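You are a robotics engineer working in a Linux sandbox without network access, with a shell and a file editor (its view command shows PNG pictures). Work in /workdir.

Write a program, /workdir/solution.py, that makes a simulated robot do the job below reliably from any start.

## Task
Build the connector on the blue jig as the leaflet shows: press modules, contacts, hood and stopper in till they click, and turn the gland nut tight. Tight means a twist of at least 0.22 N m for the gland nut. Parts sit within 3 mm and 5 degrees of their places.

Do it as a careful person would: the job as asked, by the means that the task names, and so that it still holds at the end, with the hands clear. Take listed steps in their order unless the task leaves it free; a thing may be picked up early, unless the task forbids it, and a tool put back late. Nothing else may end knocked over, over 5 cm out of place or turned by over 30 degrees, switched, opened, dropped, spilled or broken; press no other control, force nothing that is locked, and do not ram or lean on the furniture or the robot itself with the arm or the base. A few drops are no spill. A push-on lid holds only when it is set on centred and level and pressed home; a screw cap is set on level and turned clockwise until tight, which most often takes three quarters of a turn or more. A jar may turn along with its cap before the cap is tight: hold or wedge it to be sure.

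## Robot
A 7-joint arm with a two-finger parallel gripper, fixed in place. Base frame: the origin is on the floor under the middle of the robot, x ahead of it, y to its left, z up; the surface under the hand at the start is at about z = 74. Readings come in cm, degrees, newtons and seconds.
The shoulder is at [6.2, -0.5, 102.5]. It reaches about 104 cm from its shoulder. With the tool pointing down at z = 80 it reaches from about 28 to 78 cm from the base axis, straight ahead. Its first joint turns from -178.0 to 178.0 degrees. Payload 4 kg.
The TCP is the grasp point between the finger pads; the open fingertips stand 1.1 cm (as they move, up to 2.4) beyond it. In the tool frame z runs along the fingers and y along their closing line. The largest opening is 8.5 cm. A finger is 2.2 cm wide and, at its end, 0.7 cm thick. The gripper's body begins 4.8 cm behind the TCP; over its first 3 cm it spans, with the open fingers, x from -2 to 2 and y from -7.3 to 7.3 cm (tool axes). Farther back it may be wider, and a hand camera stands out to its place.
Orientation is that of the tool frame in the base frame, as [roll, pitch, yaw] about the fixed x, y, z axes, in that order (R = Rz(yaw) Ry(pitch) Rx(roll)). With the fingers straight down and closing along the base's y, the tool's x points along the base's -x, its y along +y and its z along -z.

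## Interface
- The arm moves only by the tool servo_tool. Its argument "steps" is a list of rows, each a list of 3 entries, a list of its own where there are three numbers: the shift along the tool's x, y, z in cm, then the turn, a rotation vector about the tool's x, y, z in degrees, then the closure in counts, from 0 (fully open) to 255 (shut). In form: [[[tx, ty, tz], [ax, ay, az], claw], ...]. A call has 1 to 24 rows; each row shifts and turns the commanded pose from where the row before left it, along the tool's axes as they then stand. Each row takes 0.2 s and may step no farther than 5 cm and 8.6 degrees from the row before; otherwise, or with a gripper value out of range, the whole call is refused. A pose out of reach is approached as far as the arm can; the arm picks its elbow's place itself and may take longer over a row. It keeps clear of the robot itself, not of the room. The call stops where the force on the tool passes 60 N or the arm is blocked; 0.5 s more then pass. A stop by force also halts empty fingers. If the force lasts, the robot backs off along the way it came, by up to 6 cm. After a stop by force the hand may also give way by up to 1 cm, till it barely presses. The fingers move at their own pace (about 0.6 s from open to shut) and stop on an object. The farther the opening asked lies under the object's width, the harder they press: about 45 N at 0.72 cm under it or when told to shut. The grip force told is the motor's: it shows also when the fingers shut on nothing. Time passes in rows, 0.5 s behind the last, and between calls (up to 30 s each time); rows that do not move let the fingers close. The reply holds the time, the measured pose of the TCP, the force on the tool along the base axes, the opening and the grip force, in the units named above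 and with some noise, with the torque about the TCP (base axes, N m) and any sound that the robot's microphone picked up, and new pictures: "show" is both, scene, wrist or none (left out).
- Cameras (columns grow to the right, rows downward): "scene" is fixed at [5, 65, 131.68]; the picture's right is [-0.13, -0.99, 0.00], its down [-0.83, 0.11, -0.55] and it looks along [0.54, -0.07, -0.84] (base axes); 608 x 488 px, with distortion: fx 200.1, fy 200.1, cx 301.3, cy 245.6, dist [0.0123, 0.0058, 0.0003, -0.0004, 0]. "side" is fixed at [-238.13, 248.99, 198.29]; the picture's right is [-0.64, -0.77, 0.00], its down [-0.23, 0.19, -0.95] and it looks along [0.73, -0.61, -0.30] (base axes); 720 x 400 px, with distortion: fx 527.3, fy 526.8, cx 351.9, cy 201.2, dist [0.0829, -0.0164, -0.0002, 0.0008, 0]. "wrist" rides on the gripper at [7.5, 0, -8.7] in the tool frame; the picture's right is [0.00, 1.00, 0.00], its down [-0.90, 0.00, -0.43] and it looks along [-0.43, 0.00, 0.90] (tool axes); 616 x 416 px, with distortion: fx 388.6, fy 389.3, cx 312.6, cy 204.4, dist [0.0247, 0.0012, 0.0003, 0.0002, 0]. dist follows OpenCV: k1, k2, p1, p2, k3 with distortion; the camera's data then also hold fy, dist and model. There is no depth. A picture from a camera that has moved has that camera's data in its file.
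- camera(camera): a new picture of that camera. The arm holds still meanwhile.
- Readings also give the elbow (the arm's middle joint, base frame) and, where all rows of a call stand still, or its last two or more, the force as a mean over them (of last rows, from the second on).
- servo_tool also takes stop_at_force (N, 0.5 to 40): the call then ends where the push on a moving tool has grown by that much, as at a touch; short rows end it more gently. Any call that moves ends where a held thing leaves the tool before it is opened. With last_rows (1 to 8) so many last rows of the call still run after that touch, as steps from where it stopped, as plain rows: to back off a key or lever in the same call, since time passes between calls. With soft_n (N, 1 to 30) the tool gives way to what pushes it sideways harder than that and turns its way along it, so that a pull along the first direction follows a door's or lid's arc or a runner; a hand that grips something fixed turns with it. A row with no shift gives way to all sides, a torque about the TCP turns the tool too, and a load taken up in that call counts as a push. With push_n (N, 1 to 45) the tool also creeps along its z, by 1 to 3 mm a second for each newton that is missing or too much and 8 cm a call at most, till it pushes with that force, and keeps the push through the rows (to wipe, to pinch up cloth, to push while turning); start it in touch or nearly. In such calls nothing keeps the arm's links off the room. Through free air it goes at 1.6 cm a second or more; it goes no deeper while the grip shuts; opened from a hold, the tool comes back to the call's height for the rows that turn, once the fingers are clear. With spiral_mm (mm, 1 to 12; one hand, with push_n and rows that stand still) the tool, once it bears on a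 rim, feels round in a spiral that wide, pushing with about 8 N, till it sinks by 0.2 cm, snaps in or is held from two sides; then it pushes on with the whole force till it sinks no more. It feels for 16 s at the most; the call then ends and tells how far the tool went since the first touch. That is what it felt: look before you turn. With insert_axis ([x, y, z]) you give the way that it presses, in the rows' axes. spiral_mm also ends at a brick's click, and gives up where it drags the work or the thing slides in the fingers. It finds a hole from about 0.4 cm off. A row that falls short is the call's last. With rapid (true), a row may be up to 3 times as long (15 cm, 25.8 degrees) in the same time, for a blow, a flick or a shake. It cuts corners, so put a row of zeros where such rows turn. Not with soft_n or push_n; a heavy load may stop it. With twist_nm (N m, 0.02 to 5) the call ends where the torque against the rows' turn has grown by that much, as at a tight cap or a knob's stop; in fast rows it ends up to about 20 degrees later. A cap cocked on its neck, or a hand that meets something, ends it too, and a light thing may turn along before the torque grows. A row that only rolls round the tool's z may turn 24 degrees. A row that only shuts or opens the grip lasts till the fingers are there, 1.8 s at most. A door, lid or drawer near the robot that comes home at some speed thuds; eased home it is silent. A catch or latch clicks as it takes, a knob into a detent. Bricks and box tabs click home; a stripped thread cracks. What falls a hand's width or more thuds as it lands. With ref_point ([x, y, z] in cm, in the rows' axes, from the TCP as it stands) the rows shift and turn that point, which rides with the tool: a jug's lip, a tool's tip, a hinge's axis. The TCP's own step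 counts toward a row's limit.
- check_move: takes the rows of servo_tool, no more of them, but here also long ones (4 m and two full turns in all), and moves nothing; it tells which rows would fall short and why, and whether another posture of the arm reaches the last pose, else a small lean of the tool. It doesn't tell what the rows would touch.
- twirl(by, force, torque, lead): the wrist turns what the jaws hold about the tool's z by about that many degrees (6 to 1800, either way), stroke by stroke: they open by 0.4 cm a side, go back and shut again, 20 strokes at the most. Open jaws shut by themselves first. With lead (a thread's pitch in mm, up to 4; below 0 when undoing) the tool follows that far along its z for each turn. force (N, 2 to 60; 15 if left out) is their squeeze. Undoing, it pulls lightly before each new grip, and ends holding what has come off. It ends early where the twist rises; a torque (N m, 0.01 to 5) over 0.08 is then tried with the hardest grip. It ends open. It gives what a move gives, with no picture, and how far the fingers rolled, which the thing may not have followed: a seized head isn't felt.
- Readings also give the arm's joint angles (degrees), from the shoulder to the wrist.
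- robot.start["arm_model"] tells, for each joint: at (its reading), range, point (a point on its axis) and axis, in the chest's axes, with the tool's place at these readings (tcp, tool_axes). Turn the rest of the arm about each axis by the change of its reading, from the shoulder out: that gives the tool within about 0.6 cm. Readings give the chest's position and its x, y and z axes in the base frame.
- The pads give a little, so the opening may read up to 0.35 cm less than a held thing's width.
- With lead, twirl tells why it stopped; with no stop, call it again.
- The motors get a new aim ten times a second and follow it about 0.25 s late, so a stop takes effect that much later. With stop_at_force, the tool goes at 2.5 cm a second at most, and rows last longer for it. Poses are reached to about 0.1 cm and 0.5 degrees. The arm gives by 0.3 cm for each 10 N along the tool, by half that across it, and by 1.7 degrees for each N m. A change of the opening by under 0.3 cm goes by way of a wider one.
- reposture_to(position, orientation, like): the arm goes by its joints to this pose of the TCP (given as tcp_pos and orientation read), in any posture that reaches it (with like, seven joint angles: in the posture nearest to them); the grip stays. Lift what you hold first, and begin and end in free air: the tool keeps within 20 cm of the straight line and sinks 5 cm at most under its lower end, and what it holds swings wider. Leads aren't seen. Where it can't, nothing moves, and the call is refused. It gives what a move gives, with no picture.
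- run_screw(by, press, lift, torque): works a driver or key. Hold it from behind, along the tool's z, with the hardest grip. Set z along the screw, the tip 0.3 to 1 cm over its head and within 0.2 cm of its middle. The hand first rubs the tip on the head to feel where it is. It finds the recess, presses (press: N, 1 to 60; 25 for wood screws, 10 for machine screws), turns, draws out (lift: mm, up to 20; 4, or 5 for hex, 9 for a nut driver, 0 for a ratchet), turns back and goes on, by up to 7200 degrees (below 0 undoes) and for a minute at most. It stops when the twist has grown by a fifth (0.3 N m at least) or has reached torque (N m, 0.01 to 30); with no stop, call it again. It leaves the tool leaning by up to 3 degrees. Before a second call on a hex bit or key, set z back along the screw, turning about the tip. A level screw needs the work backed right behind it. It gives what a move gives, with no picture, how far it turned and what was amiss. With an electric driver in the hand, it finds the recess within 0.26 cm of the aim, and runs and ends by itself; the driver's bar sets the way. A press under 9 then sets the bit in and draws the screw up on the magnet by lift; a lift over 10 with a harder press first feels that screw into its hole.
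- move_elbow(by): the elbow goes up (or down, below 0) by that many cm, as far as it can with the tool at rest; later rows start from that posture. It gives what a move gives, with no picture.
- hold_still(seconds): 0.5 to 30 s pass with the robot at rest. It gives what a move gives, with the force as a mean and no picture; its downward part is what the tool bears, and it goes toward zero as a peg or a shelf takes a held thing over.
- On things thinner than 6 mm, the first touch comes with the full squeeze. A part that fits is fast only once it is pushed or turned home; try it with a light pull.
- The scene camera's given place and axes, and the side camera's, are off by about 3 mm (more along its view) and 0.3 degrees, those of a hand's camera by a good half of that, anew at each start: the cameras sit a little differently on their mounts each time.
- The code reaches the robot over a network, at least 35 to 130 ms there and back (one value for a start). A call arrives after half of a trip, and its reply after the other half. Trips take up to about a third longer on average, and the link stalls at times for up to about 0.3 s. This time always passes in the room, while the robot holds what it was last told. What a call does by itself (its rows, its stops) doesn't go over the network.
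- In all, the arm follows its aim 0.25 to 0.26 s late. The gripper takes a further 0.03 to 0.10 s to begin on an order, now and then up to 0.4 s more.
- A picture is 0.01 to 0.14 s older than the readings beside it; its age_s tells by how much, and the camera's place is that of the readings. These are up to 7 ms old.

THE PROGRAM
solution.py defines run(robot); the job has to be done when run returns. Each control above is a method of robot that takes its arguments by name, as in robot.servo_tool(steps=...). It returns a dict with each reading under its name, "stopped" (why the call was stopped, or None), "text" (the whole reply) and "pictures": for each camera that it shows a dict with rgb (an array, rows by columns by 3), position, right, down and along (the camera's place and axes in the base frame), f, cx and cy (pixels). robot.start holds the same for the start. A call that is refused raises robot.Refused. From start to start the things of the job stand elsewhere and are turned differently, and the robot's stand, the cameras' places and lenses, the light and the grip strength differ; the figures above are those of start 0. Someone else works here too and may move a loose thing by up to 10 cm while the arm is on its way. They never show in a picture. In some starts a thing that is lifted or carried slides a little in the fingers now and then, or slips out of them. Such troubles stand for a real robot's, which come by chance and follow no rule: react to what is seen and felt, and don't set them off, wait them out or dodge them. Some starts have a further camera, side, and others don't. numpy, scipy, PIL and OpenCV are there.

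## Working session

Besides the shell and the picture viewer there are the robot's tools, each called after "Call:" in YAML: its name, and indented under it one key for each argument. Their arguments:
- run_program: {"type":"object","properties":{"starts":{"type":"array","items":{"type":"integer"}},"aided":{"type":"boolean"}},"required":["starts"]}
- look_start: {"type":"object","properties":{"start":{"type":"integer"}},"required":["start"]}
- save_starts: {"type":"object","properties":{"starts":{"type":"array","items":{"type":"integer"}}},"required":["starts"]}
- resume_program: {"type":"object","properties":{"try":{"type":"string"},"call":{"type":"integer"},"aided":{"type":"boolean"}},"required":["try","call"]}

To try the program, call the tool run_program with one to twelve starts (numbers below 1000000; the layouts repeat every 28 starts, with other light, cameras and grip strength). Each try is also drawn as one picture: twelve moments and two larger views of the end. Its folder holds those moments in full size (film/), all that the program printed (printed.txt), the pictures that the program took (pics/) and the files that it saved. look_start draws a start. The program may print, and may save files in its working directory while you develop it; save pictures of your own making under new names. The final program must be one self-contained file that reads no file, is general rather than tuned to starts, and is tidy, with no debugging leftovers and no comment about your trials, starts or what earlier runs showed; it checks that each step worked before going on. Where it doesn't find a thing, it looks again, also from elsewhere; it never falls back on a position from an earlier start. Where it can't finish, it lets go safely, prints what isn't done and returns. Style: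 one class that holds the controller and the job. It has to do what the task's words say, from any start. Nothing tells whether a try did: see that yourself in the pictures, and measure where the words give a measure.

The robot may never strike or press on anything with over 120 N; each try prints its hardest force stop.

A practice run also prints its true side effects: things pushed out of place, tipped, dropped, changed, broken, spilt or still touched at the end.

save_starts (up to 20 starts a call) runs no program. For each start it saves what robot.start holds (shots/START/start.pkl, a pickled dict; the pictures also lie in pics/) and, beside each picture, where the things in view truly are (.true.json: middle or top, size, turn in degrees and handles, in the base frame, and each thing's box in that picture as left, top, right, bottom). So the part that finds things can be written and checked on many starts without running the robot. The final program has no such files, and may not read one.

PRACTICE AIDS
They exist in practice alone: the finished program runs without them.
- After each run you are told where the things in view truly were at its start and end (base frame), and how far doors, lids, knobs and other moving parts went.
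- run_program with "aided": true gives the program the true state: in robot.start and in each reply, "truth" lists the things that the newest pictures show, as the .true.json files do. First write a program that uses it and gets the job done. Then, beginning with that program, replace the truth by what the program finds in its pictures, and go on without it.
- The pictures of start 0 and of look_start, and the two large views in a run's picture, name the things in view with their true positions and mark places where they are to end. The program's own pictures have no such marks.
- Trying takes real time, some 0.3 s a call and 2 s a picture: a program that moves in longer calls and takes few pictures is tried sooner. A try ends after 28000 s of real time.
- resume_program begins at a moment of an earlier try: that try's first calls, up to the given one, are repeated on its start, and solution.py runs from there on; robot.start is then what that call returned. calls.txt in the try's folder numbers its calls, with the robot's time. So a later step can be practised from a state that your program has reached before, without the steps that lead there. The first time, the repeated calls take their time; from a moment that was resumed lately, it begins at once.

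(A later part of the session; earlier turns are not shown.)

```bash
cd /workdir && ls && cat build.sh && wc -l src/*.py && cat src/p0_head.py
```

```text
base.py
build.sh
dev.py
dev_a.py
dev_d.py
dev_h.py
dev_id.py
dev_n.py
dev_p.py
dev_probe.py
dev_survey.py
e1.py
e2.py
e3.py
e4.py
e5.py
e6.py
e7.py
ed.py
kin.py
last.py
lib.py
mont.py
off.py
pics
resume.txt
runs
shots
show.py
solution.py
src
src_028
src_029
src_030
start0
t1.py
t10.py
t11.py
t12.py
t13.py
t14.py
t15.py
t16.py
t17.py
t18.py
t19.py
t2.py
t20.py
t21.py
t22.py
t23.py
t24.py
t25.py
t26.py
t27.py
t28.py
t29.py
t3.py
t30.py
t31.py
t32.py
t33.py
t34.py
t35.py
t36.py
t37.py
t38.py
t39.py
t4.py
t40.py
t41.py
t5.py
t6.py
t7.py
t8.py
t9.py
tmp
tr.sh
vis0.py
x0.py
#!/bin/bash
# build.sh [dev tail file]
cd /workdir; cat src/p0_head.py src/p1_see.py src/p2_move.py $(ls src/p3_job.py 2>/dev/null) > lib.py; cat lib.py $1 > solution.py
  344 src/p0_head.py
  445 src/p1_see.py
  255 src/p2_move.py
  690 src/p3_job.py
 1734 total
"""Builds the modular connector on its jig, as the leaflet shows.

All seeing is done with the wrist camera: parts are found by colour and outline and then fitted to the
edges in the pictures. Lengths are in cm, angles in degrees, poses are 4 x 4 matrices in the base frame.
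"""
from collections import namedtuple
from itertools import permutations, product
from types import SimpleNamespace

import cv2
import numpy as np
from scipy.spatial.transform import Rotation

# A prism is an upright rounded rectangle: middle x, y, half sizes a, b, corner radius, foot and top.
Prism = namedtuple("Prism", "x y a b r z0 z1")
# An outline is what a prism draws in a picture. side: 1 for a body, -1 for an opening in one.
# dark: 1 where the prism is darker than what is round it, -1 where lighter. bevel: radius of its edges.
Outline = namedtuple("Outline", "prism side dark bevel", defaults=(1, 0, 0.0))
# A kind of thing: colour, solids, outlines, spots that show the colour, heights over the table at which
# it may stand, the turn after which it looks the same (0: round), and the grid on which it is sought.
Kind = namedtuple("Kind", "colour solids outlines spots levels period step")
# A way to hold a part: its width there, the lowest the fingertips may be on it, the tool's turns about it,
# the most that the tool may lean, the place on the part, how far the pads may be rolled off its faces,
# and whether the pads are on the two ends of a part that lies on its side.
Hold = namedtuple("Hold", "width low yaws lean at rolls by_ends",
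                  defaults=(180, (0, 0), (0, 10, -10, 18, -18), False))
# How a part goes in: its holds (the best first) when it stands, when it lies askew, and to move it out of a
# tight spot; how far over its seat it may first touch, and from how far over it it stands by itself; whether
# it clicks; its turns on the seat.
Fitting = namedtuple("Fitting", "holds side_holds spare_holds mouth stands clicks yaws")


def box(a, b, z0, z1, x=0.0, y=0.0, r=0.0):
    return Prism(x, y, a, b, r, z0, z1)


def disc(r, z0, z1, x=0.0, y=0.0):
    return Prism(x, y, r, r, r, z0, z1)


def grid(xs, ys, z):
    return np.array([(x, y, z) for x in xs for y in ys], float)


def ring(r, z):
    turns = np.arange(8) * np.pi / 4
    return np.c_[r * np.cos(turns), r * np.sin(turns), np.full(8, z)]


def spare_holds(length, widths, depth, yaws, lean=0):
    """Holds on a part that lies on its side: near its foot, near its top, and with the pads on its two ends."""
    return [Hold(widths[0], -1.2, yaws), Hold(widths[1], length - 1, yaws),
            *(Hold(length, -depth, yaws, lean, (aside, 0), (0,), True) for aside in (0, 0.8, -0.8))]


def module(colour):
    holes = [Outline(disc(0.32, 4.55, 4.55, y=y), dark=1) for y in (-HOLE_Y, HOLE_Y)]
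    return Kind(colour, [box(1.42, 1.82, 0, 4.6)], [Outline(box(1.42, 1.82, 0, 4.6), bevel=0.04)] + holes,
                grid((-1, 1), (-1.4, -0.5, 0.5, 1.4), 4.6), (BLOCK_TOP, 0), 180, 0.2)


BLOCK_TOP, RAIL_TOP, JIG_TOP = 2.7, 2.2, 1.4
PIN_X, CELL_PITCH, HOLE_Y, CONTACT_PITCH = 8.1, 3.09, 0.9, 5.2
COLOURS = ("orange", "white", "blue", "green")
KINDS = {
    "jig": Kind("blue",
                [box(10, 4.5, 0, 1.4), box(6, 0.47, 1.4, 1.7, y=-3.87),
                 disc(0.4, 1.4, 2.8, -PIN_X), disc(0.4, 1.4, 2.8, PIN_X)],
                [Outline(box(10, 4.5, 0, 1.4), bevel=0.1), Outline(box(6, 0.47, 1.7, 1.7, y=-3.87))],
                np.r_[grid((-9, -5, -2, 2, 5, 9), (3.7,), 1.4), grid((-9, -7.5, 7.5, 9), (-3.7, -2.2, 2.2), 1.4)],
                (0,), 360, 0.4),
    "housing": Kind("grey",
                    [box(6.9, 2.7, 0, 2.4, r=0.6), box(6.48, 2.18, 2.4, 3.8), box(9.3, 1.3, 0, 0.5)],
                    [Outline(box(6.19, 1.86, 3.75, 3.75), dark=1),
                     Outline(box(6.9, 2.7, 0, 2.4, r=0.6), bevel=0.1), Outline(box(9.3, 1.3, 0, 0.5))]
                    + [Outline(disc(0.44, 0.5, 0.5, x)) for x in (-PIN_X, PIN_X)],
                    grid((-6, -3, 0, 3, 6), (-2, 2), 3.8), (RAIL_TOP, 0, 0.7, JIG_TOP), 180, 0.3),
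    "gasket": Kind("black",
                   [box(7, 0.28, 0, 0.7, y=y) for y in (-2.52, 2.52)]
                   + [box(0.25, 2.8, 0, 0.7, x) for x in (-6.77, 6.77)],
                   [Outline(box(7.03, 2.81, 0, 0.7, r=0.7), dark=1, bevel=0.15),
                    Outline(box(6.53, 2.25, 0, 0.7, r=0.2), side=-1, dark=-1, bevel=0.15)],
                   np.r_[grid((-6, -3, 0, 3, 6), (-2.53, 2.53), 0.6), grid((-6.78, 6.78), (-1, 1), 0.6)],
                   (RAIL_TOP, 0), 180, 0.25),
    "hood": Kind("grey", [box(6.9, 2.65, 0, 6.3, r=0.6), disc(1.25, 6.3, 8.05)],
                 [Outline(box(6.9, 2.65, 0, 6.3, r=0.6), bevel=0.3), Outline(disc(0.89, 8.0, 8.0), dark=1),
                  Outline(disc(1.25, 6.3, 8.05))],
                 grid((-6, -4.5, -3, 3, 4.5, 6), (-2, 0, 2), 6.3), (RAIL_TOP, 0, 0.7), 180, 0.35),
    "contact": Kind("gold", [disc(0.5, 2.2, 4.4), disc(0.27, 0, 2.2)],
                    [Outline(disc(0.5, 2.2, 4.4), bevel=0.08), Outline(disc(0.335, 4.4, 4.4), dark=1),
                     Outline(disc(0.27, 0, 2.2))],
                    np.r_[ring(0.43, 4.38), ring(0.5, 3.8), ring(0.5, 3.0)], (BLOCK_TOP - 2.2,), 0, 0.12),
    "grommet": Kind("black", [disc(0.85, 0, 2.7)], [Outline(disc(0.85, 0, 2.7), dark=1, bevel=0.08)],
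                    ring(0.6, 2.7), (BLOCK_TOP, 0), 0, 0.15),
    "nut": Kind("grey", [disc(1.65, 0, 2.6)],
                [Outline(disc(1.62, 0, 2.6), bevel=0.1), Outline(disc(0.5, 2.52, 2.52), dark=1)],
                ring(1.1, 2.6), (BLOCK_TOP, 0), 0, 0.15),
    "stopper": Kind("red", [disc(0.88, 1.55, 2.6), disc(0.39, 0, 1.55)],
                    [Outline(disc(0.88, 1.55, 2.6), bevel=0.1), Outline(disc(0.39, 0, 1.55))],
                    ring(0.3, 2.6), (0, BLOCK_TOP - 1.55, BLOCK_TOP), 0, 0.15),
    "block": Kind("wood", [box(10.5, 10.5, 0, BLOCK_TOP)], [Outline(box(10.5, 10.5, 0, BLOCK_TOP), bevel=0.1)],
                  grid((-9.5, -5, 0, 5, 9.5), (-9.5, -5, 0, 5, 9.5), BLOCK_TOP), (0,), 90, 0.5),
    "rest": Kind("wood", [box(10.5, 11.8, 0, 1)] + [box(0.6, 11.8, 1, RAIL_TOP, x) for x in (-4, 4)],
                 [Outline(box(10.5, 11.8, 0, 1), bevel=0.05)],
                 grid((-9.8, -5, 0, 5, 9.8), (-11, -4.3, 4.3, 11), 1), (0,), 180, 0.5),
    **{colour: module(colour) for colour in COLOURS},
}
# The leaflet's own frame lies in its sheet, with the origin in the middle of the bottom edge.
SHEET_WIDTH, SHEET_HEIGHT, SHEET_SLOPE = 42.0, 29.7, 59.4
KINDS["leaflet"] = Kind("paper", [box(SHEET_WIDTH / 2, 1.9, -min(1.73 * y + 1.5, 23 - 0.58 * y), 0, y=y)
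                                  for y in np.linspace(1.9, SHEET_HEIGHT - 1.9, 8)],
                        [Outline(box(SHEET_WIDTH / 2, SHEET_HEIGHT / 2, 0, 0, y=SHEET_HEIGHT / 2), dark=-1)],
                        grid(np.linspace(-19.5, 19.5, 8), (0.4, 5, 11, 17, 23, 28.5), 0), (1.0,), 360, 0.8)

MODULE_SPOTS = ((13.5, 23.7), (14.5, 23.3), (15.5, 22.9), (16.5, 22.5))  # in the leaflet's fourth picture

ENDS, SIDES, ROUND = (0, 180), (90, 270), range(0, 360, 15)
LEANS, MOST_SLANT = (0, 8, -8, 16, -16, 24, -24, 31, -31, 38, -38, 45, -45), 56
GASKET_PINCHES = [Hold(0.65, 0.35, ENDS, 30, at, range(-70, 71, 10)) for at in product((0, -4, 4), (-2.52, 2.52))]
HOOD_NECK = Hold(2.5, 6.5, ROUND, rolls=(0,))
FITTINGS = {
    "housing": Fitting([Hold(5.4, 0.6, ENDS), Hold(0.15, 1.1, SIDES, 8), Hold(4.36, 2.55, ENDS)],
                       [Hold(0.15, 2.45, SIDES, 50)], [], 1.4, 0.3, False, (0,)),
    "gasket": Fitting([Hold(5.62, -0.7, ENDS), Hold(5.62, 0.2, ENDS)], [Hold(5.62, 0.0, ENDS), *GASKET_PINCHES], [],
                      1.4, 0.8, False, ENDS),
    "contact": Fitting([Hold(1.0, 2.45, ROUND), Hold(1.0, 3.2, ROUND)], [Hold(1.0, 1.85, ROUND)],
                       spare_holds(4.4, (0.54, 1.0), -0.1, ROUND), 2.2, 1.0, True, ROUND),
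    "hood": Fitting([Hold(5.3, 3.0, ENDS), Hold(5.3, 4.2, ENDS), HOOD_NECK], [HOOD_NECK, Hold(5.3, 3.0, ENDS, 54)], [],
                    2.1, 0.3, True, ENDS),
    "grommet": Fitting([Hold(1.7, 0.9, ROUND), Hold(1.7, 1.8, ROUND)], [Hold(1.7, 0.8, ROUND)],
                       spare_holds(2.7, (1.7, 1.7), 0, ROUND), 1.6, 0.95, False, ROUND),
    "nut": Fitting([Hold(3.45, 0.4, ROUND)], [Hold(3.45, 0.3, ROUND)], spare_holds(2.6, (3.45, 3.45), 0.5, ROUND),
                   1.6, 0.25, False, ROUND),
    "stopper": Fitting([Hold(1.8, 1.1, ROUND), Hold(1.8, 1.7, ROUND)], [Hold(1.8, 0.85, ROUND)],
                       spare_holds(2.6, (0.78, 1.8), 0, ROUND), 1.55, 0.8, True, ROUND),
    **{colour: Fitting([Hold(3.64, 2.2, ENDS), Hold(2.84, 2.8, SIDES), Hold(3.64, 3.4, ENDS)],
                       [Hold(3.64, 2.4, ENDS), Hold(2.84, 2.6, SIDES)],
                       spare_holds(4.6, (3.64, 3.64), 0.5, ENDS, 27) + spare_holds(4.6, (2.84, 2.84), 0.5, SIDES, 27),
                       3.2, 2.1, True, ENDS) for colour in COLOURS},
}
LIFT = 3.5
# How a part may have slid down between the pads and swung, the least first.
SLIDES = sorted(product(np.arange(0, 2.5, 0.4), range(-42, 43, 7)), key=lambda slide: slide[0] + abs(slide[1]) / 12)
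NUT_TRAVEL, NUT_TWIST = 0.6, 0.3  # down its thread, and in N m

# Colours as ranges of hue, saturation, and brightness next to the table's.
SHADES = {
    "yellow": ((40, 75), (0.22, 0.6), (0, 9)), "table": ((41, 60), (0.28, 0.55), (0, 9)),
    "wood": ((18, 40), (0.28, 0.6), (0.25, 9)), "orange": ((10, 32), (0.58, 1), (0.4, 9)),
    "gold": ((24, 45), (0.54, 1), (0.2, 9)),
    "red": ((-20, 12), (0.5, 1), (0.3, 9)), "green": ((105, 170), (0.3, 1), (0.2, 9)),
    "blue": ((205, 250), (0.33, 1), (0.2, 9)), "grey": ((-999, 999), (0, 0.3), (0.38, 9)),
    "white": ((-999, 999), (0, 0.2), (0.7, 9)), "paper": ((-999, 999), (0, 0.2), (0.6, 9)),
    "black": ((-999, 999), (0, 0.45), (0, 0.45)),
}
ALIKE = {"grey": ("grey", "white"), "white": ("grey", "white")}
GOLD_SHARE = 0.7  # the rest of a contact glints
TABLE_TINT = np.array([1.0, 0.926, 0.61])


def shift(x=0.0, y=0.0, z=0.0):
    pose = np.eye(4)
    pose[:3, 3] = x, y, z
    return pose


def turn(x=0.0, y=0.0, z=0.0):
    """The pose that turns by a rotation vector."""
    pose = np.eye(4)
    pose[:3, :3] = cv2.Rodrigues(np.radians([x, y, z]))[0]
    return pose


def turn_of(pose):
    return Rotation.from_matrix(pose[:3, :3]).as_rotvec(degrees=True)


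def nudge(six):
    return shift(*six[:3]) @ turn(*six[3:])


def carry(pose, points):
    return points @ pose[:3, :3].T + pose[:3, 3]


def heading(vector):
    return np.degrees(np.arctan2(vector[1], vector[0]))


def wrap(angle, period=360):
    return (angle + period / 2) % period - period / 2


def unit(vectors):
    return vectors / np.maximum(np.linalg.norm(vectors, axis=-1, keepdims=True), 1e-9)


def apart(a, b):
    return np.linalg.norm(a[:3, 3] - b[:3, 3])


def distance(prism, points):
    """Signed distance of points, given in the prism's frame, from its surface."""
    u = np.abs(points[..., 0] - prism.x) - prism.a + prism.r
    v = np.abs(points[..., 1] - prism.y) - prism.b + prism.r
    flat = np.hypot(np.maximum(u, 0), np.maximum(v, 0)) + np.minimum(np.maximum(u, v), 0) - prism.r
    high = np.maximum(prism.z0 - points[..., 2], points[..., 2] - prism.z1)
    return np.hypot(np.maximum(flat, 0), np.maximum(high, 0)) + np.minimum(np.maximum(flat, high), 0)


def corners(prism):
    return np.array(list(product((prism.x - prism.a, prism.x + prism.a), (prism.y - prism.b, prism.y + prism.b),
                                 (prism.z0, prism.z1))))


def hull(prism):
    """Points that span a prism."""
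    if prism.a != prism.r:
        return corners(prism)
    rim = border(prism, 0.3)[0]
    return np.r_[rim + (0, 0, prism.z0), rim + (0, 0, prism.z1)]


def border(prism, gap):
    """Points round a prism, about gap apart and at height 0, with their outward normals."""
    a, b, r = prism.a - prism.r, prism.b - prism.r, prism.r
    if a + b < 1e-6:
        turns = np.linspace(0, 2 * np.pi, int(np.clip(9 * r / gap, 12, 28)), endpoint=False)
        normals = np.c_[np.cos(turns), np.sin(turns), 0 * turns]
        return r * normals + (prism.x, prism.y, 0), normals
    points, normals = [], []
    for sign in (-1, 1):
        for half, across, (i, j) in ((a, prism.b, (0, 1)), (b, prism.a, (1, 0))):
            count = int(np.clip(2 * half / gap, 3, 22))
            side, normal = np.zeros((2, count, 3))
            side[:, i] = ((np.arange(count) + 0.5) * 2 / count - 1) * half
            side[:, j], normal[:, j] = sign * across, sign
            points.append(side)
            normals.append(normal)
    return np.concatenate(points) + (prism.x, prism.y, 0), np.concatenate(normals)


def top(kind):
    return max(prism.z1 for prism in kind.solids)


def is_big(kind):
    return kind.spots.max() > 5


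def is_upright(pose):
    return pose[2, 2] > 0.87


def flanks(kind):
    """Points on the sides of a kind."""
    return np.concatenate([border(prism, 1.5)[0] + (0, 0, prism.z0 + part * (prism.z1 - prism.z0))
                           for prism in kind.solids for part in (0.2, 0.8)])


def skin(kind):
    """Points along the upper and lower edges of a kind."""
    return np.concatenate([border(prism, 1.0)[0] + (0, 0, z) for prism in kind.solids for z in (prism.z0, prism.z1)])


def toppled(kind):
    """The pose in which a kind lies on its long side, and the kind of boxes that it then looks like from above."""
    pose = turn(x=90) @ shift(z=-top(kind) / 2)
    pose[2, 3] = -carry(pose, skin(kind))[:, 2].min()
    boxes = []
    for prism in kind.solids:
        points = carry(pose, corners(prism))
        middle, half = points.mean(0), np.ptp(points, axis=0) / 2
        boxes.append(box(*half[:2], 0, middle[2] + half[2] - 0.7 * prism.r, *middle[:2]))
    spots = [grid(np.linspace(-0.5, 0.5, 3) * p.a + p.x, np.linspace(-0.6, 0.6, 3) * p.b + p.y, p.z1) for p in boxes]
    return pose, kind._replace(outlines=[Outline(p) for p in boxes], spots=np.concatenate(spots), period=360)


def attitudes(kind):
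    """Poses of a kind, turned every way about its middle."""
    return [turn(z=bearing) @ turn(y=tilt) @ turn(z=spin) @ shift(z=-top(kind) / 2)
            for tilt in range(0, 181, 18)
            for bearing in np.linspace(0, 360, 1 + int(19.9 * np.sin(np.radians(tilt))), endpoint=False)
            for spin in np.arange(0, kind.period or 1, 22.5)]


def joined(kind, part, seat):
    """A kind with a part added at a seat."""
    def moved(prism):
        return prism._replace(x=prism.x + seat[0], y=prism.y + seat[1], z0=prism.z0 + seat[2], z1=prism.z1 + seat[2])
    return kind._replace(solids=kind.solids + [moved(prism) for prism in part.solids],
                         outlines=kind.outlines + [o._replace(prism=moved(o.prism)) for o in part.outlines])


def sort_of(name):
    return name.split()[0]


def fingertip(opening):
    """How far the fingertips stand beyond the TCP."""
    return np.sqrt(5.715 ** 2 - (opening / 2 - 0.6) ** 2) - 3.32


inverse = np.linalg.inv
UP = np.array([0, 0, 1.0])
DOWN = np.diag([1.0, -1, -1, 1])
CAMERA = shift(7.5, 0, -8.7) @ turn(y=-25.46) @ turn(z=90)
MAST_AZIMUTH = 84.0  # farther left, a raised arm meets the robot's own mast


class Trouble(Exception):
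    """A step did not work out."""


class Defeat(Exception):
    """A step did not work out, try as the robot might."""


class ConnectorBuilder:
    """The controller and the job."""

    def __init__(self, robot):
        self.robot = robot
        self.arm = robot.start["arm_model"]
        self.chest = shift(*robot.start["chest position"])
        self.chest[:3, :3] = np.array(robot.start["chest axes"]).T
        self.shoulder = carry(self.chest, np.array(self.arm["point"][0]))
        self.mount = CAMERA
        self.balance = np.ones(3)
        self.table_z = 74.0
        self.table = None
        self.room = []
        self.things = {}
        self.kinds = dict(KINDS)
        self.fitted = []  # the parts that are home, with their seats
        self.astray = set()  # parts that may have fallen
        self.misses = []  # holds that did not work
        self.second_look = False  # whether the part last taken up may yet be taken to stand in its place
        self.turns = 0  # how often the housing was turned round
        self.held = None
        self.claw = 0
        self.clicked = False
        self.take(robot.start)
```

```bash
cd /workdir && cat src/p1_see.py
```

```text
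    # ---------------------------------------------------------------- pictures

    def snap(self):
        """A picture from the wrist, with what is needed to measure in it."""
        picture = self.robot.camera(camera="wrist")["pictures"]["wrist"]
        return self.view_of(picture)

    def view_of(self, picture):
        view = SimpleNamespace(picture=picture, tool=self.tool, opening=self.reading["grip_width"], shades={},
                               image=cv2.GaussianBlur(picture["rgb"].astype(np.float32), (0, 0), 0.6))
        view.past_fingers = self.free_mask(view, [(view.tool, self.fingers(view.opening, 0.12))])
        view.free = view.past_fingers
        if self.held:
            view.free = view.free & self.free_mask(view, [(view.tool @ self.held.grip, self.held.kind.solids)])
        on_table = self.shade(view, "yellow", 1.0)
        grey = view.image[..., 0]
        view.level = np.median(grey[on_table]) if on_table.mean() > 0.03 else np.percentile(grey[view.free], 75)
        view.shades = {}
        return view

    @staticmethod
    def fingers(opening, pad=0.0):
        """The fingers and their links as prisms in the tool frame."""
        tip, half = fingertip(opening), opening / 2
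        parts = ((1.1, 0, 0.75, 0, 3.8), (0.9, 0.5, 1.35, 0.6, 3.8), (1.4, 0.2, 2.1, 3.2, 4.6),
                 (1.95, 0.1, 3.2, 4.0, 7.5))
        return [box(a + pad, (outer - inner) / 2 + pad, tip - high - pad, tip - low + pad,
                    y=sign * (half + (outer + inner) / 2))
                for sign in (-1, 1) for a, inner, outer, low, high in parts]

    def eye(self, view):
        return view.tool @ self.mount

    def project(self, view, points, eye=None):
        picture = view.picture
        local = carry(inverse(self.eye(view) if eye is None else eye), points)
        depth = np.maximum(local[..., 2], 0.5)
        x, y = np.clip(local[..., 0] / depth, -3, 3), np.clip(local[..., 1] / depth, -3, 3)
        k1, k2, p1, p2 = picture.get("dist", np.zeros(4))[:4]
        r2 = x * x + y * y
        scale = 1 + (k1 + k2 * np.minimum(r2, 1.5)) * np.minimum(r2, 1.5)
        u = x * scale + 2 * p1 * x * y + p2 * (r2 + 2 * x * x)
        v = y * scale + p1 * (r2 + 2 * y * y) + 2 * p2 * x * y
        return np.stack([picture["f"] * u + picture["cx"], picture.get("fy", picture["f"]) * v + picture["cy"]], -1)

    def free_mask(self, view, bodies):
        """The pixels that these bodies, given as (pose, prisms), leave free."""
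        mask = np.ones(view.picture["rgb"].shape[:2], np.uint8)
        for pose, prisms in bodies:
            for prism in prisms:
                pixels = self.project(view, carry(pose, hull(prism)))
                cv2.fillConvexPoly(mask, cv2.convexHull(np.round(pixels).astype(np.int32)), 0)
        return cv2.erode(mask, np.ones((5, 5)), borderValue=0) > 0

    def shade(self, view, colour, level=None):
        """The pixels of a colour."""
        if colour not in view.shades:
            smooth = cv2.GaussianBlur(view.image, (0, 0), 0.6)
            hue, saturation, value = cv2.split(cv2.cvtColor((smooth * self.balance).astype(np.float32),
                                                            cv2.COLOR_RGB2HSV))
            channels = (np.where(hue > 320, hue - 360, hue), saturation, value / (level or view.level))
            ranges = SHADES[colour][:2] if level else SHADES[colour]
            inside = [(channel >= low) & (channel <= high) for channel, (low, high) in zip(channels, ranges)]
            view.shades[colour] = np.all(inside, axis=0) & view.past_fingers
        return view.shades[colour]

    @staticmethod
    def lookup(image, pixels):
        """The nearest pixels' values; zero outside the picture's margin for masks."""
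        columns = np.clip(np.rint(pixels[..., 0]).astype(int), 0, image.shape[1] - 1)
        rows = np.clip(np.rint(pixels[..., 1]).astype(int), 0, image.shape[0] - 1)
        return image[rows, columns]

    # ---------------------------------------------------------------- fitting

    def bodies(self, without=()):
        return [(thing.pose, thing.kind.solids) for name, thing in self.things.items() if name not in without]

    @staticmethod
    def gap(bodies, points, reach=6.0):
        """The distance of each point from the nearest body, up to reach."""
        least = np.full(points.shape[:-1], reach)
        flat = points.reshape(-1, 3)
        for pose, prisms in bodies:
            local = carry(inverse(pose), flat)
            low, high = local.min(0) - reach, local.max(0) + reach
            for p in prisms:
                if (p.x + p.a > low[0] and p.x - p.a < high[0] and p.y + p.b > low[1] and p.y - p.b < high[1]
                        and p.z1 > low[2] and p.z0 < high[2]):
                    least = np.minimum(least, distance(p, local).reshape(least.shape))
        return least

    def in_sight(self, view, points, bodies, mask):
        rays = unit(self.eye(view)[:3, 3] - points)
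        steps = np.r_[0.12, np.arange(0.3, 4, 0.3), np.arange(4, 10, 0.6), 11, 13, 16, 20]
        steps = steps[steps < np.linalg.norm(self.eye(view)[:3, 3] - points, axis=1).min()]
        hidden = self.gap(bodies, points[:, None] + steps[:, None] * rays[:, None], 0.1).min(1) < -0.04
        return ~hidden & self.lookup(mask, self.project(view, points))

    def contour(self, view, kind, pose):
        """What of a thing's outlines faces the camera: points, tangents, outward normals, dark side."""
        eye = carry(inverse(pose), self.eye(view)[:3, 3])
        rows = []
        for prism, side, dark, bevel in kind.outlines:
            rim, normals = border(prism, 0.5)
            normals = normals * side
            near = np.sum((eye - rim) * normals, 1) > 0
            for end, z, rounding in ((1, prism.z1, bevel), (-1, prism.z0, 0)):
                points = rim - rounding * normals + (z - rounding) * UP
                tangents = np.cross(UP, normals)
                outward = unit(np.cross(tangents, eye - points))
                outward *= np.sign(np.sum(outward * (normals + end * UP), 1))[:, None]
                edge = np.c_[points + rounding * outward, tangents, outward, np.full(len(rim), dark * side)]
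                rows.append(edge[near != (end * (eye[2] - z) > 0)])
            toward = (eye - (prism.x, prism.y, 0)) * (1, 1, 0)
            if side > 0 and prism.z1 - prism.z0 > 1 and near.any():
                for sign in (-1, 1):
                    edge = np.zeros(3)
                    for _ in range(3):
                        normal = sign * unit(np.cross(UP, toward - edge))
                        edge = np.sign(normal) * (prism.a - prism.r, prism.b - prism.r, 0) + prism.r * normal
                    for z in np.arange(prism.z0 + 0.3, prism.z1 - 0.2 - bevel, 0.4):
                        rows.append(np.r_[edge + (prism.x, prism.y, z), UP, normal, dark][None])
        rows = np.concatenate(rows)
        return carry(pose, rows[:, :3]), rows[:, 3:6] @ pose[:3, :3].T, rows[:, 6:9] @ pose[:3, :3].T, rows[:, 9]

    def edges(self, view, parts, others, span, mask):
        """Seeks the edges of parts, given as (kind, pose), within span pixels of where they are expected."""
        points, tangents, outward, dark = map(np.concatenate, zip(*(self.contour(view, *part) for part in parts)))
        bodies = others + [(pose, kind.solids) for kind, pose in parts]
        seen = (self.in_sight(view, points + 0.06 * outward, bodies, mask)
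                & self.in_sight(view, points - 0.1 * outward, others, mask))
        share = seen.mean()
        if not seen.any():
            return None
        points, tangents, outward, dark = points[seen], tangents[seen], outward[seen], dark[seen]
        pixels = self.project(view, points)
        along = unit(self.project(view, points + 0.01 * tangents) - pixels)
        across = along[:, ::-1] * (1, -1)
        across *= np.sign(np.sum(across * (self.project(view, points + 0.01 * outward) - pixels), 1))[:, None]
        offsets = np.arange(-span - 1, span + 1.01, 0.25)
        profile = 0
        for slide in (-1, 0, 1):
            at = ((pixels + slide * along)[:, None] + offsets[:, None] * across[:, None]).astype(np.float32)
            profile = profile + cv2.remap(view.image, at[..., 0], at[..., 1], cv2.INTER_LINEAR,
                                          borderMode=cv2.BORDER_REPLICATE) / 3
        change = (profile[:, 6:] - profile[:, :-6]) * 180 / view.level
        offsets = offsets[3:-3]
        strength = np.where(dark[:, None] == 0, np.linalg.norm(change, axis=2), dark[:, None] * change.sum(2) / 1.73)
        left, middle, right = strength[:, :-2], strength[:, 1:-1], strength[:, 2:]
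        peaks = np.where((middle >= left) & (middle >= right) & (middle > 5), middle, 0)
        best = np.argmax(np.sqrt(peaks) * np.exp(-0.5 * (offsets[1:-1] / span) ** 2), 1)
        pick = np.arange(len(best)), best
        bend = np.minimum(left[pick] - 2 * middle[pick] + right[pick], -1e-6)
        offset = offsets[1:-1][best] + 0.25 * np.clip((left[pick] - right[pick]) / (2 * bend), -1, 1)
        return SimpleNamespace(view=view, points=points, across=across, found=pixels + offset[:, None] * across,
                               weight=np.minimum(peaks[pick] / 20, 1), offset=offset, share=share)

    def fit(self, views, parts, spread, others, spans=(8, 5, 3, 2), tolerance=0.08, in_hand=False, mount_spread=None,
            frame=None):
        """Moves parts, given as (kind, pose), as one body onto the edges in the views.

        spread: how far the body may be off in each of the six directions of frame (by default the first
        part's pose). With mount_spread, the camera's place on the hand is corrected too.
        Returns the motion, the share of the visible outline that matches, and its count of points and its share.
        """
        frame = parts[0][1] if frame is None else frame
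        spread = np.r_[spread, np.zeros(6) if mount_spread is None else mount_spread]
        free = np.nonzero(spread)[0]
        state, mount = np.zeros(12), self.mount
        slack = {id(view): max(1.0, tolerance * self.scale(view, frame)) for view in views}

        def motion(values):
            return frame @ nudge(values[:6]) @ inverse(frame)

        def misses(values, back):
            return np.concatenate([np.sum(e.across * (self.project(
                e.view, carry(motion(values) @ back, e.points), e.view.tool @ mount @ nudge(values[6:])) - e.found), 1)
                for e in found])

        for span in (*spans, None):
            moved = [(kind, motion(state) @ pose) for kind, pose in parts]
            found = [self.edges(view, moved, others, span or round(slack[id(view)]) + 1.5,
                                view.past_fingers if in_hand else view.free) for view in views]
            found = [e for e in found if e]
            if not found:
                return SimpleNamespace(motion=np.eye(4), match=0.0, count=0, share=0.0, change=state[:6])
            weight = np.concatenate([e.weight for e in found])
            back = inverse(motion(state))
            for _ in range(4 if span and len(free) else 0):
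                miss = misses(state, back)
                slopes = np.stack([misses(state + 0.01 * np.eye(12)[i], back) - miss for i in free], 1) * 100
                trust = weight / (1 + (miss / max(0.5, span / 4)) ** 2)
                prior = 1 / spread[free] ** 2
                state[free] -= np.linalg.solve(slopes.T @ (trust[:, None] * slopes) + np.diag(prior),
                                               slopes.T @ (trust * miss) + prior * state[free])
            self.mount = mount @ nudge(state[6:])
        close = np.concatenate([np.abs(e.offset) < slack[id(e.view)] for e in found])
        return SimpleNamespace(motion=motion(state), match=np.mean(close * np.minimum(2 * weight, 1)), count=len(close),
                               share=max(e.share for e in found), change=state[:6])

    def scale(self, view, pose):
        """Pixels per cm at a pose."""
        return view.picture["f"] / apart(self.eye(view), pose)

    def colour_share(self, views, kind, pose, others):
        """The share of a thing's visible spots that have its colour."""
        spots = carry(pose, kind.spots if is_upright(pose) or kind.colour == "paper" else flanks(kind))
        hits = [self.lookup(self.shade(view, kind.colour), self.project(view, spots))
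                [self.in_sight(view, spots, others + [(pose, kind.solids)], view.free)] for view in views]
        hits = np.concatenate(hits)
        return min(hits.mean() / (GOLD_SHARE if kind.colour == "gold" else 1), 1) if len(hits) else 0.0

    # ---------------------------------------------------------------- finding

    def flattened(self, views, masks, kind, points):
        """Maps over a level grid of points: in how many views each is in sight, has the kind's colour,
        and lies on an edge, the last for four directions."""
        maps = np.zeros((6, *points.shape[:2]), np.float32)
        for view, mask in zip(views, masks):
            pixels = self.project(view, points).astype(np.float32)
            seen = cv2.remap(np.uint8(mask), pixels, None, cv2.INTER_NEAREST)
            if seen.any():
                flat = cv2.remap(view.image, pixels, None, cv2.INTER_LINEAR) / np.float32(0.25 * view.level)
                maps[0] += seen
                maps[1] += seen * cv2.remap(np.uint8(self.shade(view, kind.colour)), pixels, None, cv2.INTER_NEAREST)
                for k, way in enumerate(np.array([(1, 0), (1, 1), (0, 1), (-1, 1)])):
                    change = np.roll(flat, way, (0, 1)) - np.roll(flat, -way, (0, 1))
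                    maps[2 + k] += seen * np.minimum(np.sqrt(np.einsum("ijk,ijk->ij", change, change)), 1)
        return maps

    def guesses(self, views, masks, kind, turns, low, high, count):
        """The best few poses for a kind, by its colour and top outlines, between two corners on the table."""
        rims = [(*border(o.prism, 1.5), o.prism.z1) for o in kind.outlines[:5]
                if o.prism.z1 >= kind.spots[0, 2] - 1.5]
        rim = np.concatenate([points + (0, 0, z) for points, _, z in rims])
        normals = np.concatenate([normals for _, normals, _ in rims])
        margin = int(np.linalg.norm(np.r_[rim, kind.spots][:, :2], axis=1).max() / kind.step) + 2
        rows, columns = np.maximum((high - low)[:2] // kind.step, 1).astype(int)
        cells = np.mgrid[-margin:rows + margin, -margin:columns + margin, 0:1][..., 0].transpose(1, 2, 0)
        layers = {}

        def share(points, channels):
            hits, tries = np.zeros((2, rows, columns), np.float32)
            for (i, j), z, channel in zip(np.rint(points[:, :2] / kind.step).astype(int) + margin,
                                          points[:, 2].round(1), channels):
                if z not in layers:
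                    sheet = carry(self.table, low + cells * kind.step + z * UP)
                    layers[z] = self.flattened(views, masks, kind, sheet)
                tries += layers[z][0, i:i + rows, j:j + columns]
                hits += layers[z][channel, i:i + rows, j:j + columns]
            return hits / np.maximum(tries + 0.15 * len(points), 0.8 * len(points))

        score, which = np.zeros((rows, columns), np.float32), np.zeros((rows, columns), int)
        for index, pose in enumerate(turns):
            ways = np.rint(heading(pose[:3, :3] @ normals.T) / 45).astype(int) % 4
            new = share(carry(pose, kind.spots), [1] * len(kind.spots)) * share(carry(pose, rim), 2 + ways)
            which[new > score] = index
            score = np.maximum(score, new)
        best = []
        while len(best) < count and score.max() > 0.08:
            i, j = np.unravel_index(score.argmax(), score.shape)
            best.append((score[i, j], self.table @ shift(*low + np.array([i, j, 0]) * kind.step) @ turns[which[i, j]]))
            score[max(i - 5, 0):i + 6, max(j - 5, 0):j + 6] = 0
        return best

    def floor(self, name, points, reach=0.0):
        """The height over the table of the highest stand within reach of each point."""
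        heights = np.zeros(points.shape[:-1])
        for stand in {"block", "rest", "jig"} & set(self.things) - {name}:
            local = carry(inverse(self.things[stand].pose), points) * (1, 1, 0) + UP
            for prism in self.things[stand].kind.solids:
                heights = np.maximum(heights, prism.z1 * (distance(prism._replace(z0=0, z1=2), local) < reach))
        return heights

    def known_parts(self, name):
        """All that is known but this thing, with the assembly part by part, as (kind, pose), the lowest first."""
        parts = [(other, thing.pose) for other, thing in self.things.items() if other != name]
        parts += [(other, self.things["jig"].pose @ shift(*seat)) for other, seat in self.fitted if name != "jig"]
        return sorted(((KINDS[sort_of(other)], pose) for other, pose in parts), key=lambda part: part[1][2, 3])

    def candidates(self, views, name, low, high, fallen):
        """Rough poses for a thing that rests level between two corners on the table, with their scores."""
        kind = self.kinds[sort_of(name)]
        alike = ("paper", *ALIKE.get(kind.colour, (kind.colour,)))
        rivals = [(pose, other.solids) for other, pose in self.known_parts(name)
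                  if other.colour in alike or kind.colour == "wood"]
        masks = [view.free & self.free_mask(view, rivals) for view in views]
        lies = [(np.eye(4), kind, kind.levels)]
        if fallen:
            area = carry(self.table, grid(*(np.arange(a, b, 1.0) for a, b in zip(low, high)), 0))
            levels, counts = np.unique(self.floor(name, area), return_counts=True)
            levels = {0, *levels[counts > 14]}
            lies = [(np.eye(4), kind, levels | set(kind.levels)), (*toppled(kind), levels)][:1 + (name != "gasket")]
        found = []
        for lie, look, levels in lies:
            step = np.degrees(1.5 * kind.step / np.linalg.norm(look.spots[:, :2], axis=1).max())
            turns = [turn(z=yaw) for yaw in np.arange(0, look.period or 1, step)]
            if name == "leaflet":
                turns = [turn(z=yaw) @ turn(x=SHEET_SLOPE) for yaw in range(-120, -59, 2)]
            for level in levels:
                for rough, pose in self.guesses(views, masks, look, turns, np.r_[low, level], np.r_[high, level], 3):
                    stands = abs(self.floor(name, pose[:3, 3], 3.5 * is_big(kind)) - level) < 0.8
                    found.append((rough * (1.0 if stands else 0.7), pose @ lie))
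        return sorted(found, key=lambda guess: -guess[0])[:8 if fallen else 4]

    def evidence(self, view, name):
        """A map of a picture: 1 for a part's colour where nothing known accounts for it, below 0 for other colours."""
        colour = KINDS[sort_of(name)].colour
        alike = np.zeros(view.free.shape)
        for other, pose in self.known_parts(name):
            alike[~self.free_mask(view, [(pose, other.solids)])] = other.colour in ("paper", *ALIKE.get(colour, (colour,)))
        return np.float32(view.free * np.where(self.shade(view, colour), 1 - alike, -0.4))

    def tumbled(self, views, name, low, high):
        """Rough poses for a small part that may lie any way on anything, by its silhouettes, with their scores."""
        kind, maps = KINDS[sort_of(name)], [self.evidence(view, name) for view in views]
        spans = [np.arange(a, b, 0.4) for a, b in zip((*low, 0.4), (*high, top(self.kinds["jig"]) + 7))]
        points = carry(self.table, np.stack(np.meshgrid(*spans), -1).reshape(-1, 3))
        middle, size = shift(*points.mean(0)), max(prism.a for prism in kind.solids)
        density = sum(self.lookup(cv2.GaussianBlur(shown, (0, 0), 0.5 * size * self.scale(view, middle)) * view.free,
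                                  self.project(view, points)) for view, shown in zip(views, maps))
        points, density = points[density > 0.25], density[density > 0.25]
        if not len(points):
            return []
        density[self.gap(self.room + self.bodies([name]), points) > 0.7 * top(kind)] = 0
        density[self.gap(self.room + self.bodies([name, "jig"]), points) < -0.3] = 0
        found = []
        for _ in range(4):
            if density.max() > 0:
                point = points[density.argmax()]
                found += self.silhouettes(views, maps, kind, point)
                density[np.linalg.norm(points - point, axis=1) < top(kind)] = 0
        return sorted(found, key=lambda guess: -guess[0])[:8]

    def silhouettes(self, views, maps, kind, point):
        """The few poses of a kind near a point whose silhouettes best cover the evidence, with their scores."""
        line = np.linspace(-0.4, 0.4, 13) * top(kind)
        places = point + np.concatenate([grid(line, line, z) for z in line])
        poses, hulls = attitudes(kind), [hull(prism) for prism in kind.solids]
        scores = np.zeros((len(poses), len(places)))
        for view, shown in zip(views, maps):
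            middle, scale = self.project(view, point), self.scale(view, shift(*point))
            if self.lookup(view.free, middle):
                half = int(0.5 * scale * top(kind)) + 2
                patch = cv2.getRectSubPix(shown, (8 * half, 8 * half), tuple(middle))
                patch = cv2.resize(patch, None, fx=0.5, fy=0.5, interpolation=cv2.INTER_AREA) / scale ** 2
                pixels = (self.project(view, places) - middle) / 2 + half
                for score, pose in zip(scores, poses):
                    shape = np.zeros((2 * half, 2 * half), np.float32)
                    for points in hulls:
                        drawn = (self.project(view, point + carry(pose, points)) - middle) / 2 + half - 0.5
                        cv2.fillConvexPoly(shape, cv2.convexHull(np.int32(16 * drawn)), 1, shift=4)
                    score += self.lookup(cv2.matchTemplate(np.float32(patch), shape, cv2.TM_CCORR), pixels)
        best = []
        for k in np.argsort(-scores.max(1)):
            pose = shift(*places[scores[k].argmax()]) @ poses[k]
            likeness = [np.abs(np.diag(pose[:3, :3].T @ other[:3, :3]))[0 if kind.period else 2:] for _, other in best]
            if len(best) < 4 and scores[k].max() > 0 and all(cosines.min() < 0.9 for cosines in likeness):
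                best.append((scores[k].max(), pose))
        return best

    def find(self, views, name, around=None, radius=120.0, fallen=False):
        """Seeks a thing in views, all over the table or round a point, and notes it down if it is there."""
        kind, others = self.kinds[sort_of(name)], self.bodies([name])
        middle = np.zeros(2) if around is None else carry(inverse(self.table), around)[:2]
        bounds = np.maximum(middle - radius, -self.table_size / 2), np.minimum(middle + radius, self.table_size / 2)
        guesses = self.candidates(views, name, *bounds, fallen and is_big(kind))
        if fallen and not is_big(kind):
            guesses = self.tumbled(views, name, *bounds) + [(0, pose) for _, pose in guesses[:2]]
        best = None
        for rough, pose in guesses:
            if best and rough < 0.6 * guesses[0][0] and best.score > (0.75 if fallen else 0.5):
                break
            near = self.showing(views, kind, pose)
            pose, match = (self.refine_fallen if fallen else self.refine)(near, name, pose, others)
            score = match * self.colour_share(near, kind, pose, others) if near else 0
            merit = score if fallen else score ** 2 * rough
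            if score > 0.4 and (not best or merit > best.merit):
                best = SimpleNamespace(kind=kind, pose=pose, score=score, merit=merit)
        if best:
            along = self.things[name].pose[:3, 0] if name in self.things else -self.table[:3, 1]
            if kind.period == 180 and best.pose[:3, 0] @ along < 0:
                best.pose = best.pose @ turn(z=180)
            self.things[name] = best
        return bool(best)

    def showing(self, views, kind, pose):
        """The views that take in a good part of a thing."""
        spots = carry(pose, kind.spots)
        return [view for view in views if self.lookup(view.free, self.project(view, spots)).mean() > 0.3]

    def refine(self, views, name, pose, others):
        """Fits a thing that stands level; housing and hood may also lean on something."""
        kind = self.kinds[sort_of(name)]
        spread = (1, 1, 0, 0, 0, 10 if kind.period or not is_upright(pose) else 0)
        spans, tolerance = ((8, 5, 3, 2), 0.1) if kind.step < 0.5 else ((13, 8, 5, 4), 0.5 * kind.step)
        result = self.fit(views, [(kind, pose)], spread, others, spans, tolerance, frame=shift(*pose[:3, 3]))
        if name in ("housing", "hood") and len(views) > 1:
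            leaning = self.fit(views, [(kind, pose)], (1, 1, 1, 8, 8, 10), others, (13, 10, 8, 6, 4, 3, 2), tolerance)
            if leaning.match > result.match + 0.04 and np.linalg.norm(leaning.change[3:5]) > 1.5:
                result = leaning
        return result.motion @ pose, result.match

    def laid_flat(self, kind, pose, others):
        """A pose tipped onto the part's nearest face, and moved up or down onto what is close under it."""
        up, middle = pose[2, :3], carry(pose, UP * top(kind) / 2)
        face = up * (np.abs(up) == np.abs(up).max()) if kind.period or abs(up[2]) > 0.7 else up * (1, 1, 0)
        axis = np.cross(pose[:3, :3] @ unit(face), UP)
        pose = shift(*middle) @ turn(*unit(axis) * np.degrees(np.arcsin(np.linalg.norm(axis)))) @ shift(*-middle) @ pose
        rises = np.arange(-1.2, 1.2, 0.04)
        clear = self.gap(self.room + others, carry(pose, skin(kind)) + rises[:, None, None] * UP).min(1) > 0
        return shift(z=rises[clear.argmax()]) @ pose if clear.argmax() else pose

    def refine_fallen(self, views, name, pose, others):
        """Fits a part that may lie flat or lean on something, either end up. It has to rest on something."""
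        kind = self.kinds[sort_of(name)]
        to_middle, points = shift(z=top(kind) / 2), np.r_[skin(kind), flanks(kind)]

        def settle(start, spread=(1, 1, 1, 15, 15, 15), spans=(13, 10, 8, 5, 3, 2)):
            result = self.fit(views, [(kind, start)], spread, others, spans, 0.1, frame=start @ to_middle)
            result.pose = result.motion @ start
            return result

        def likelihood(fitted):
            floats = self.gap(self.room + others, carry(fitted, points)).min() > 0.4
            inner = carry(fitted, points[points[:, 2] > (0.7 * top(kind) if fitted[2, 2] > 0.98 else -1)])
            hollow = ["jig"] * (not is_big(kind) and len(self.fitted) > 0)
            sunk = self.gap(self.room + self.bodies([name, *hollow]), inner).min() < -0.4
            return 0.55 if floats or sunk else 1.0

        fits = [self.refine(views, name, pose if is_big(kind) else self.laid_flat(kind, pose, others), others)]
        across, middle = unit(np.cross(UP, pose[:3, 2]) + 0.01 * pose[:3, 0]), (pose @ to_middle)[:3, 3]
        for tilt in (0, 25, -25)[:(len(views) > 1) * (3 if is_big(kind) else 1)]:
            start = shift(*middle) @ turn(*tilt * across) @ shift(*-middle) @ pose
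            start[2, 3] += carry(pose, points)[:, 2].min() - carry(start, points)[:, 2].min()
            result = settle(start)
            fits.append((result.pose, result.match - 0.06))
        pose, match = max(fits, key=lambda fit: fit[1] * likelihood(fit[0]))
        if len(views) > 1 and name != "gasket":
            ends = [settle(start, (0.2, 0.2, 0.2, 1, 1, 1), (4, 3, 2))
                    for start in (pose, pose @ to_middle @ turn(x=180) @ inverse(to_middle))]
            if ends[1].count * (ends[1].match - 0.35) > ends[0].count * (ends[0].match - 0.35):
                pose, match = ends[1].pose, ends[1].match - 0.04
        return pose, match * likelihood(pose)
```

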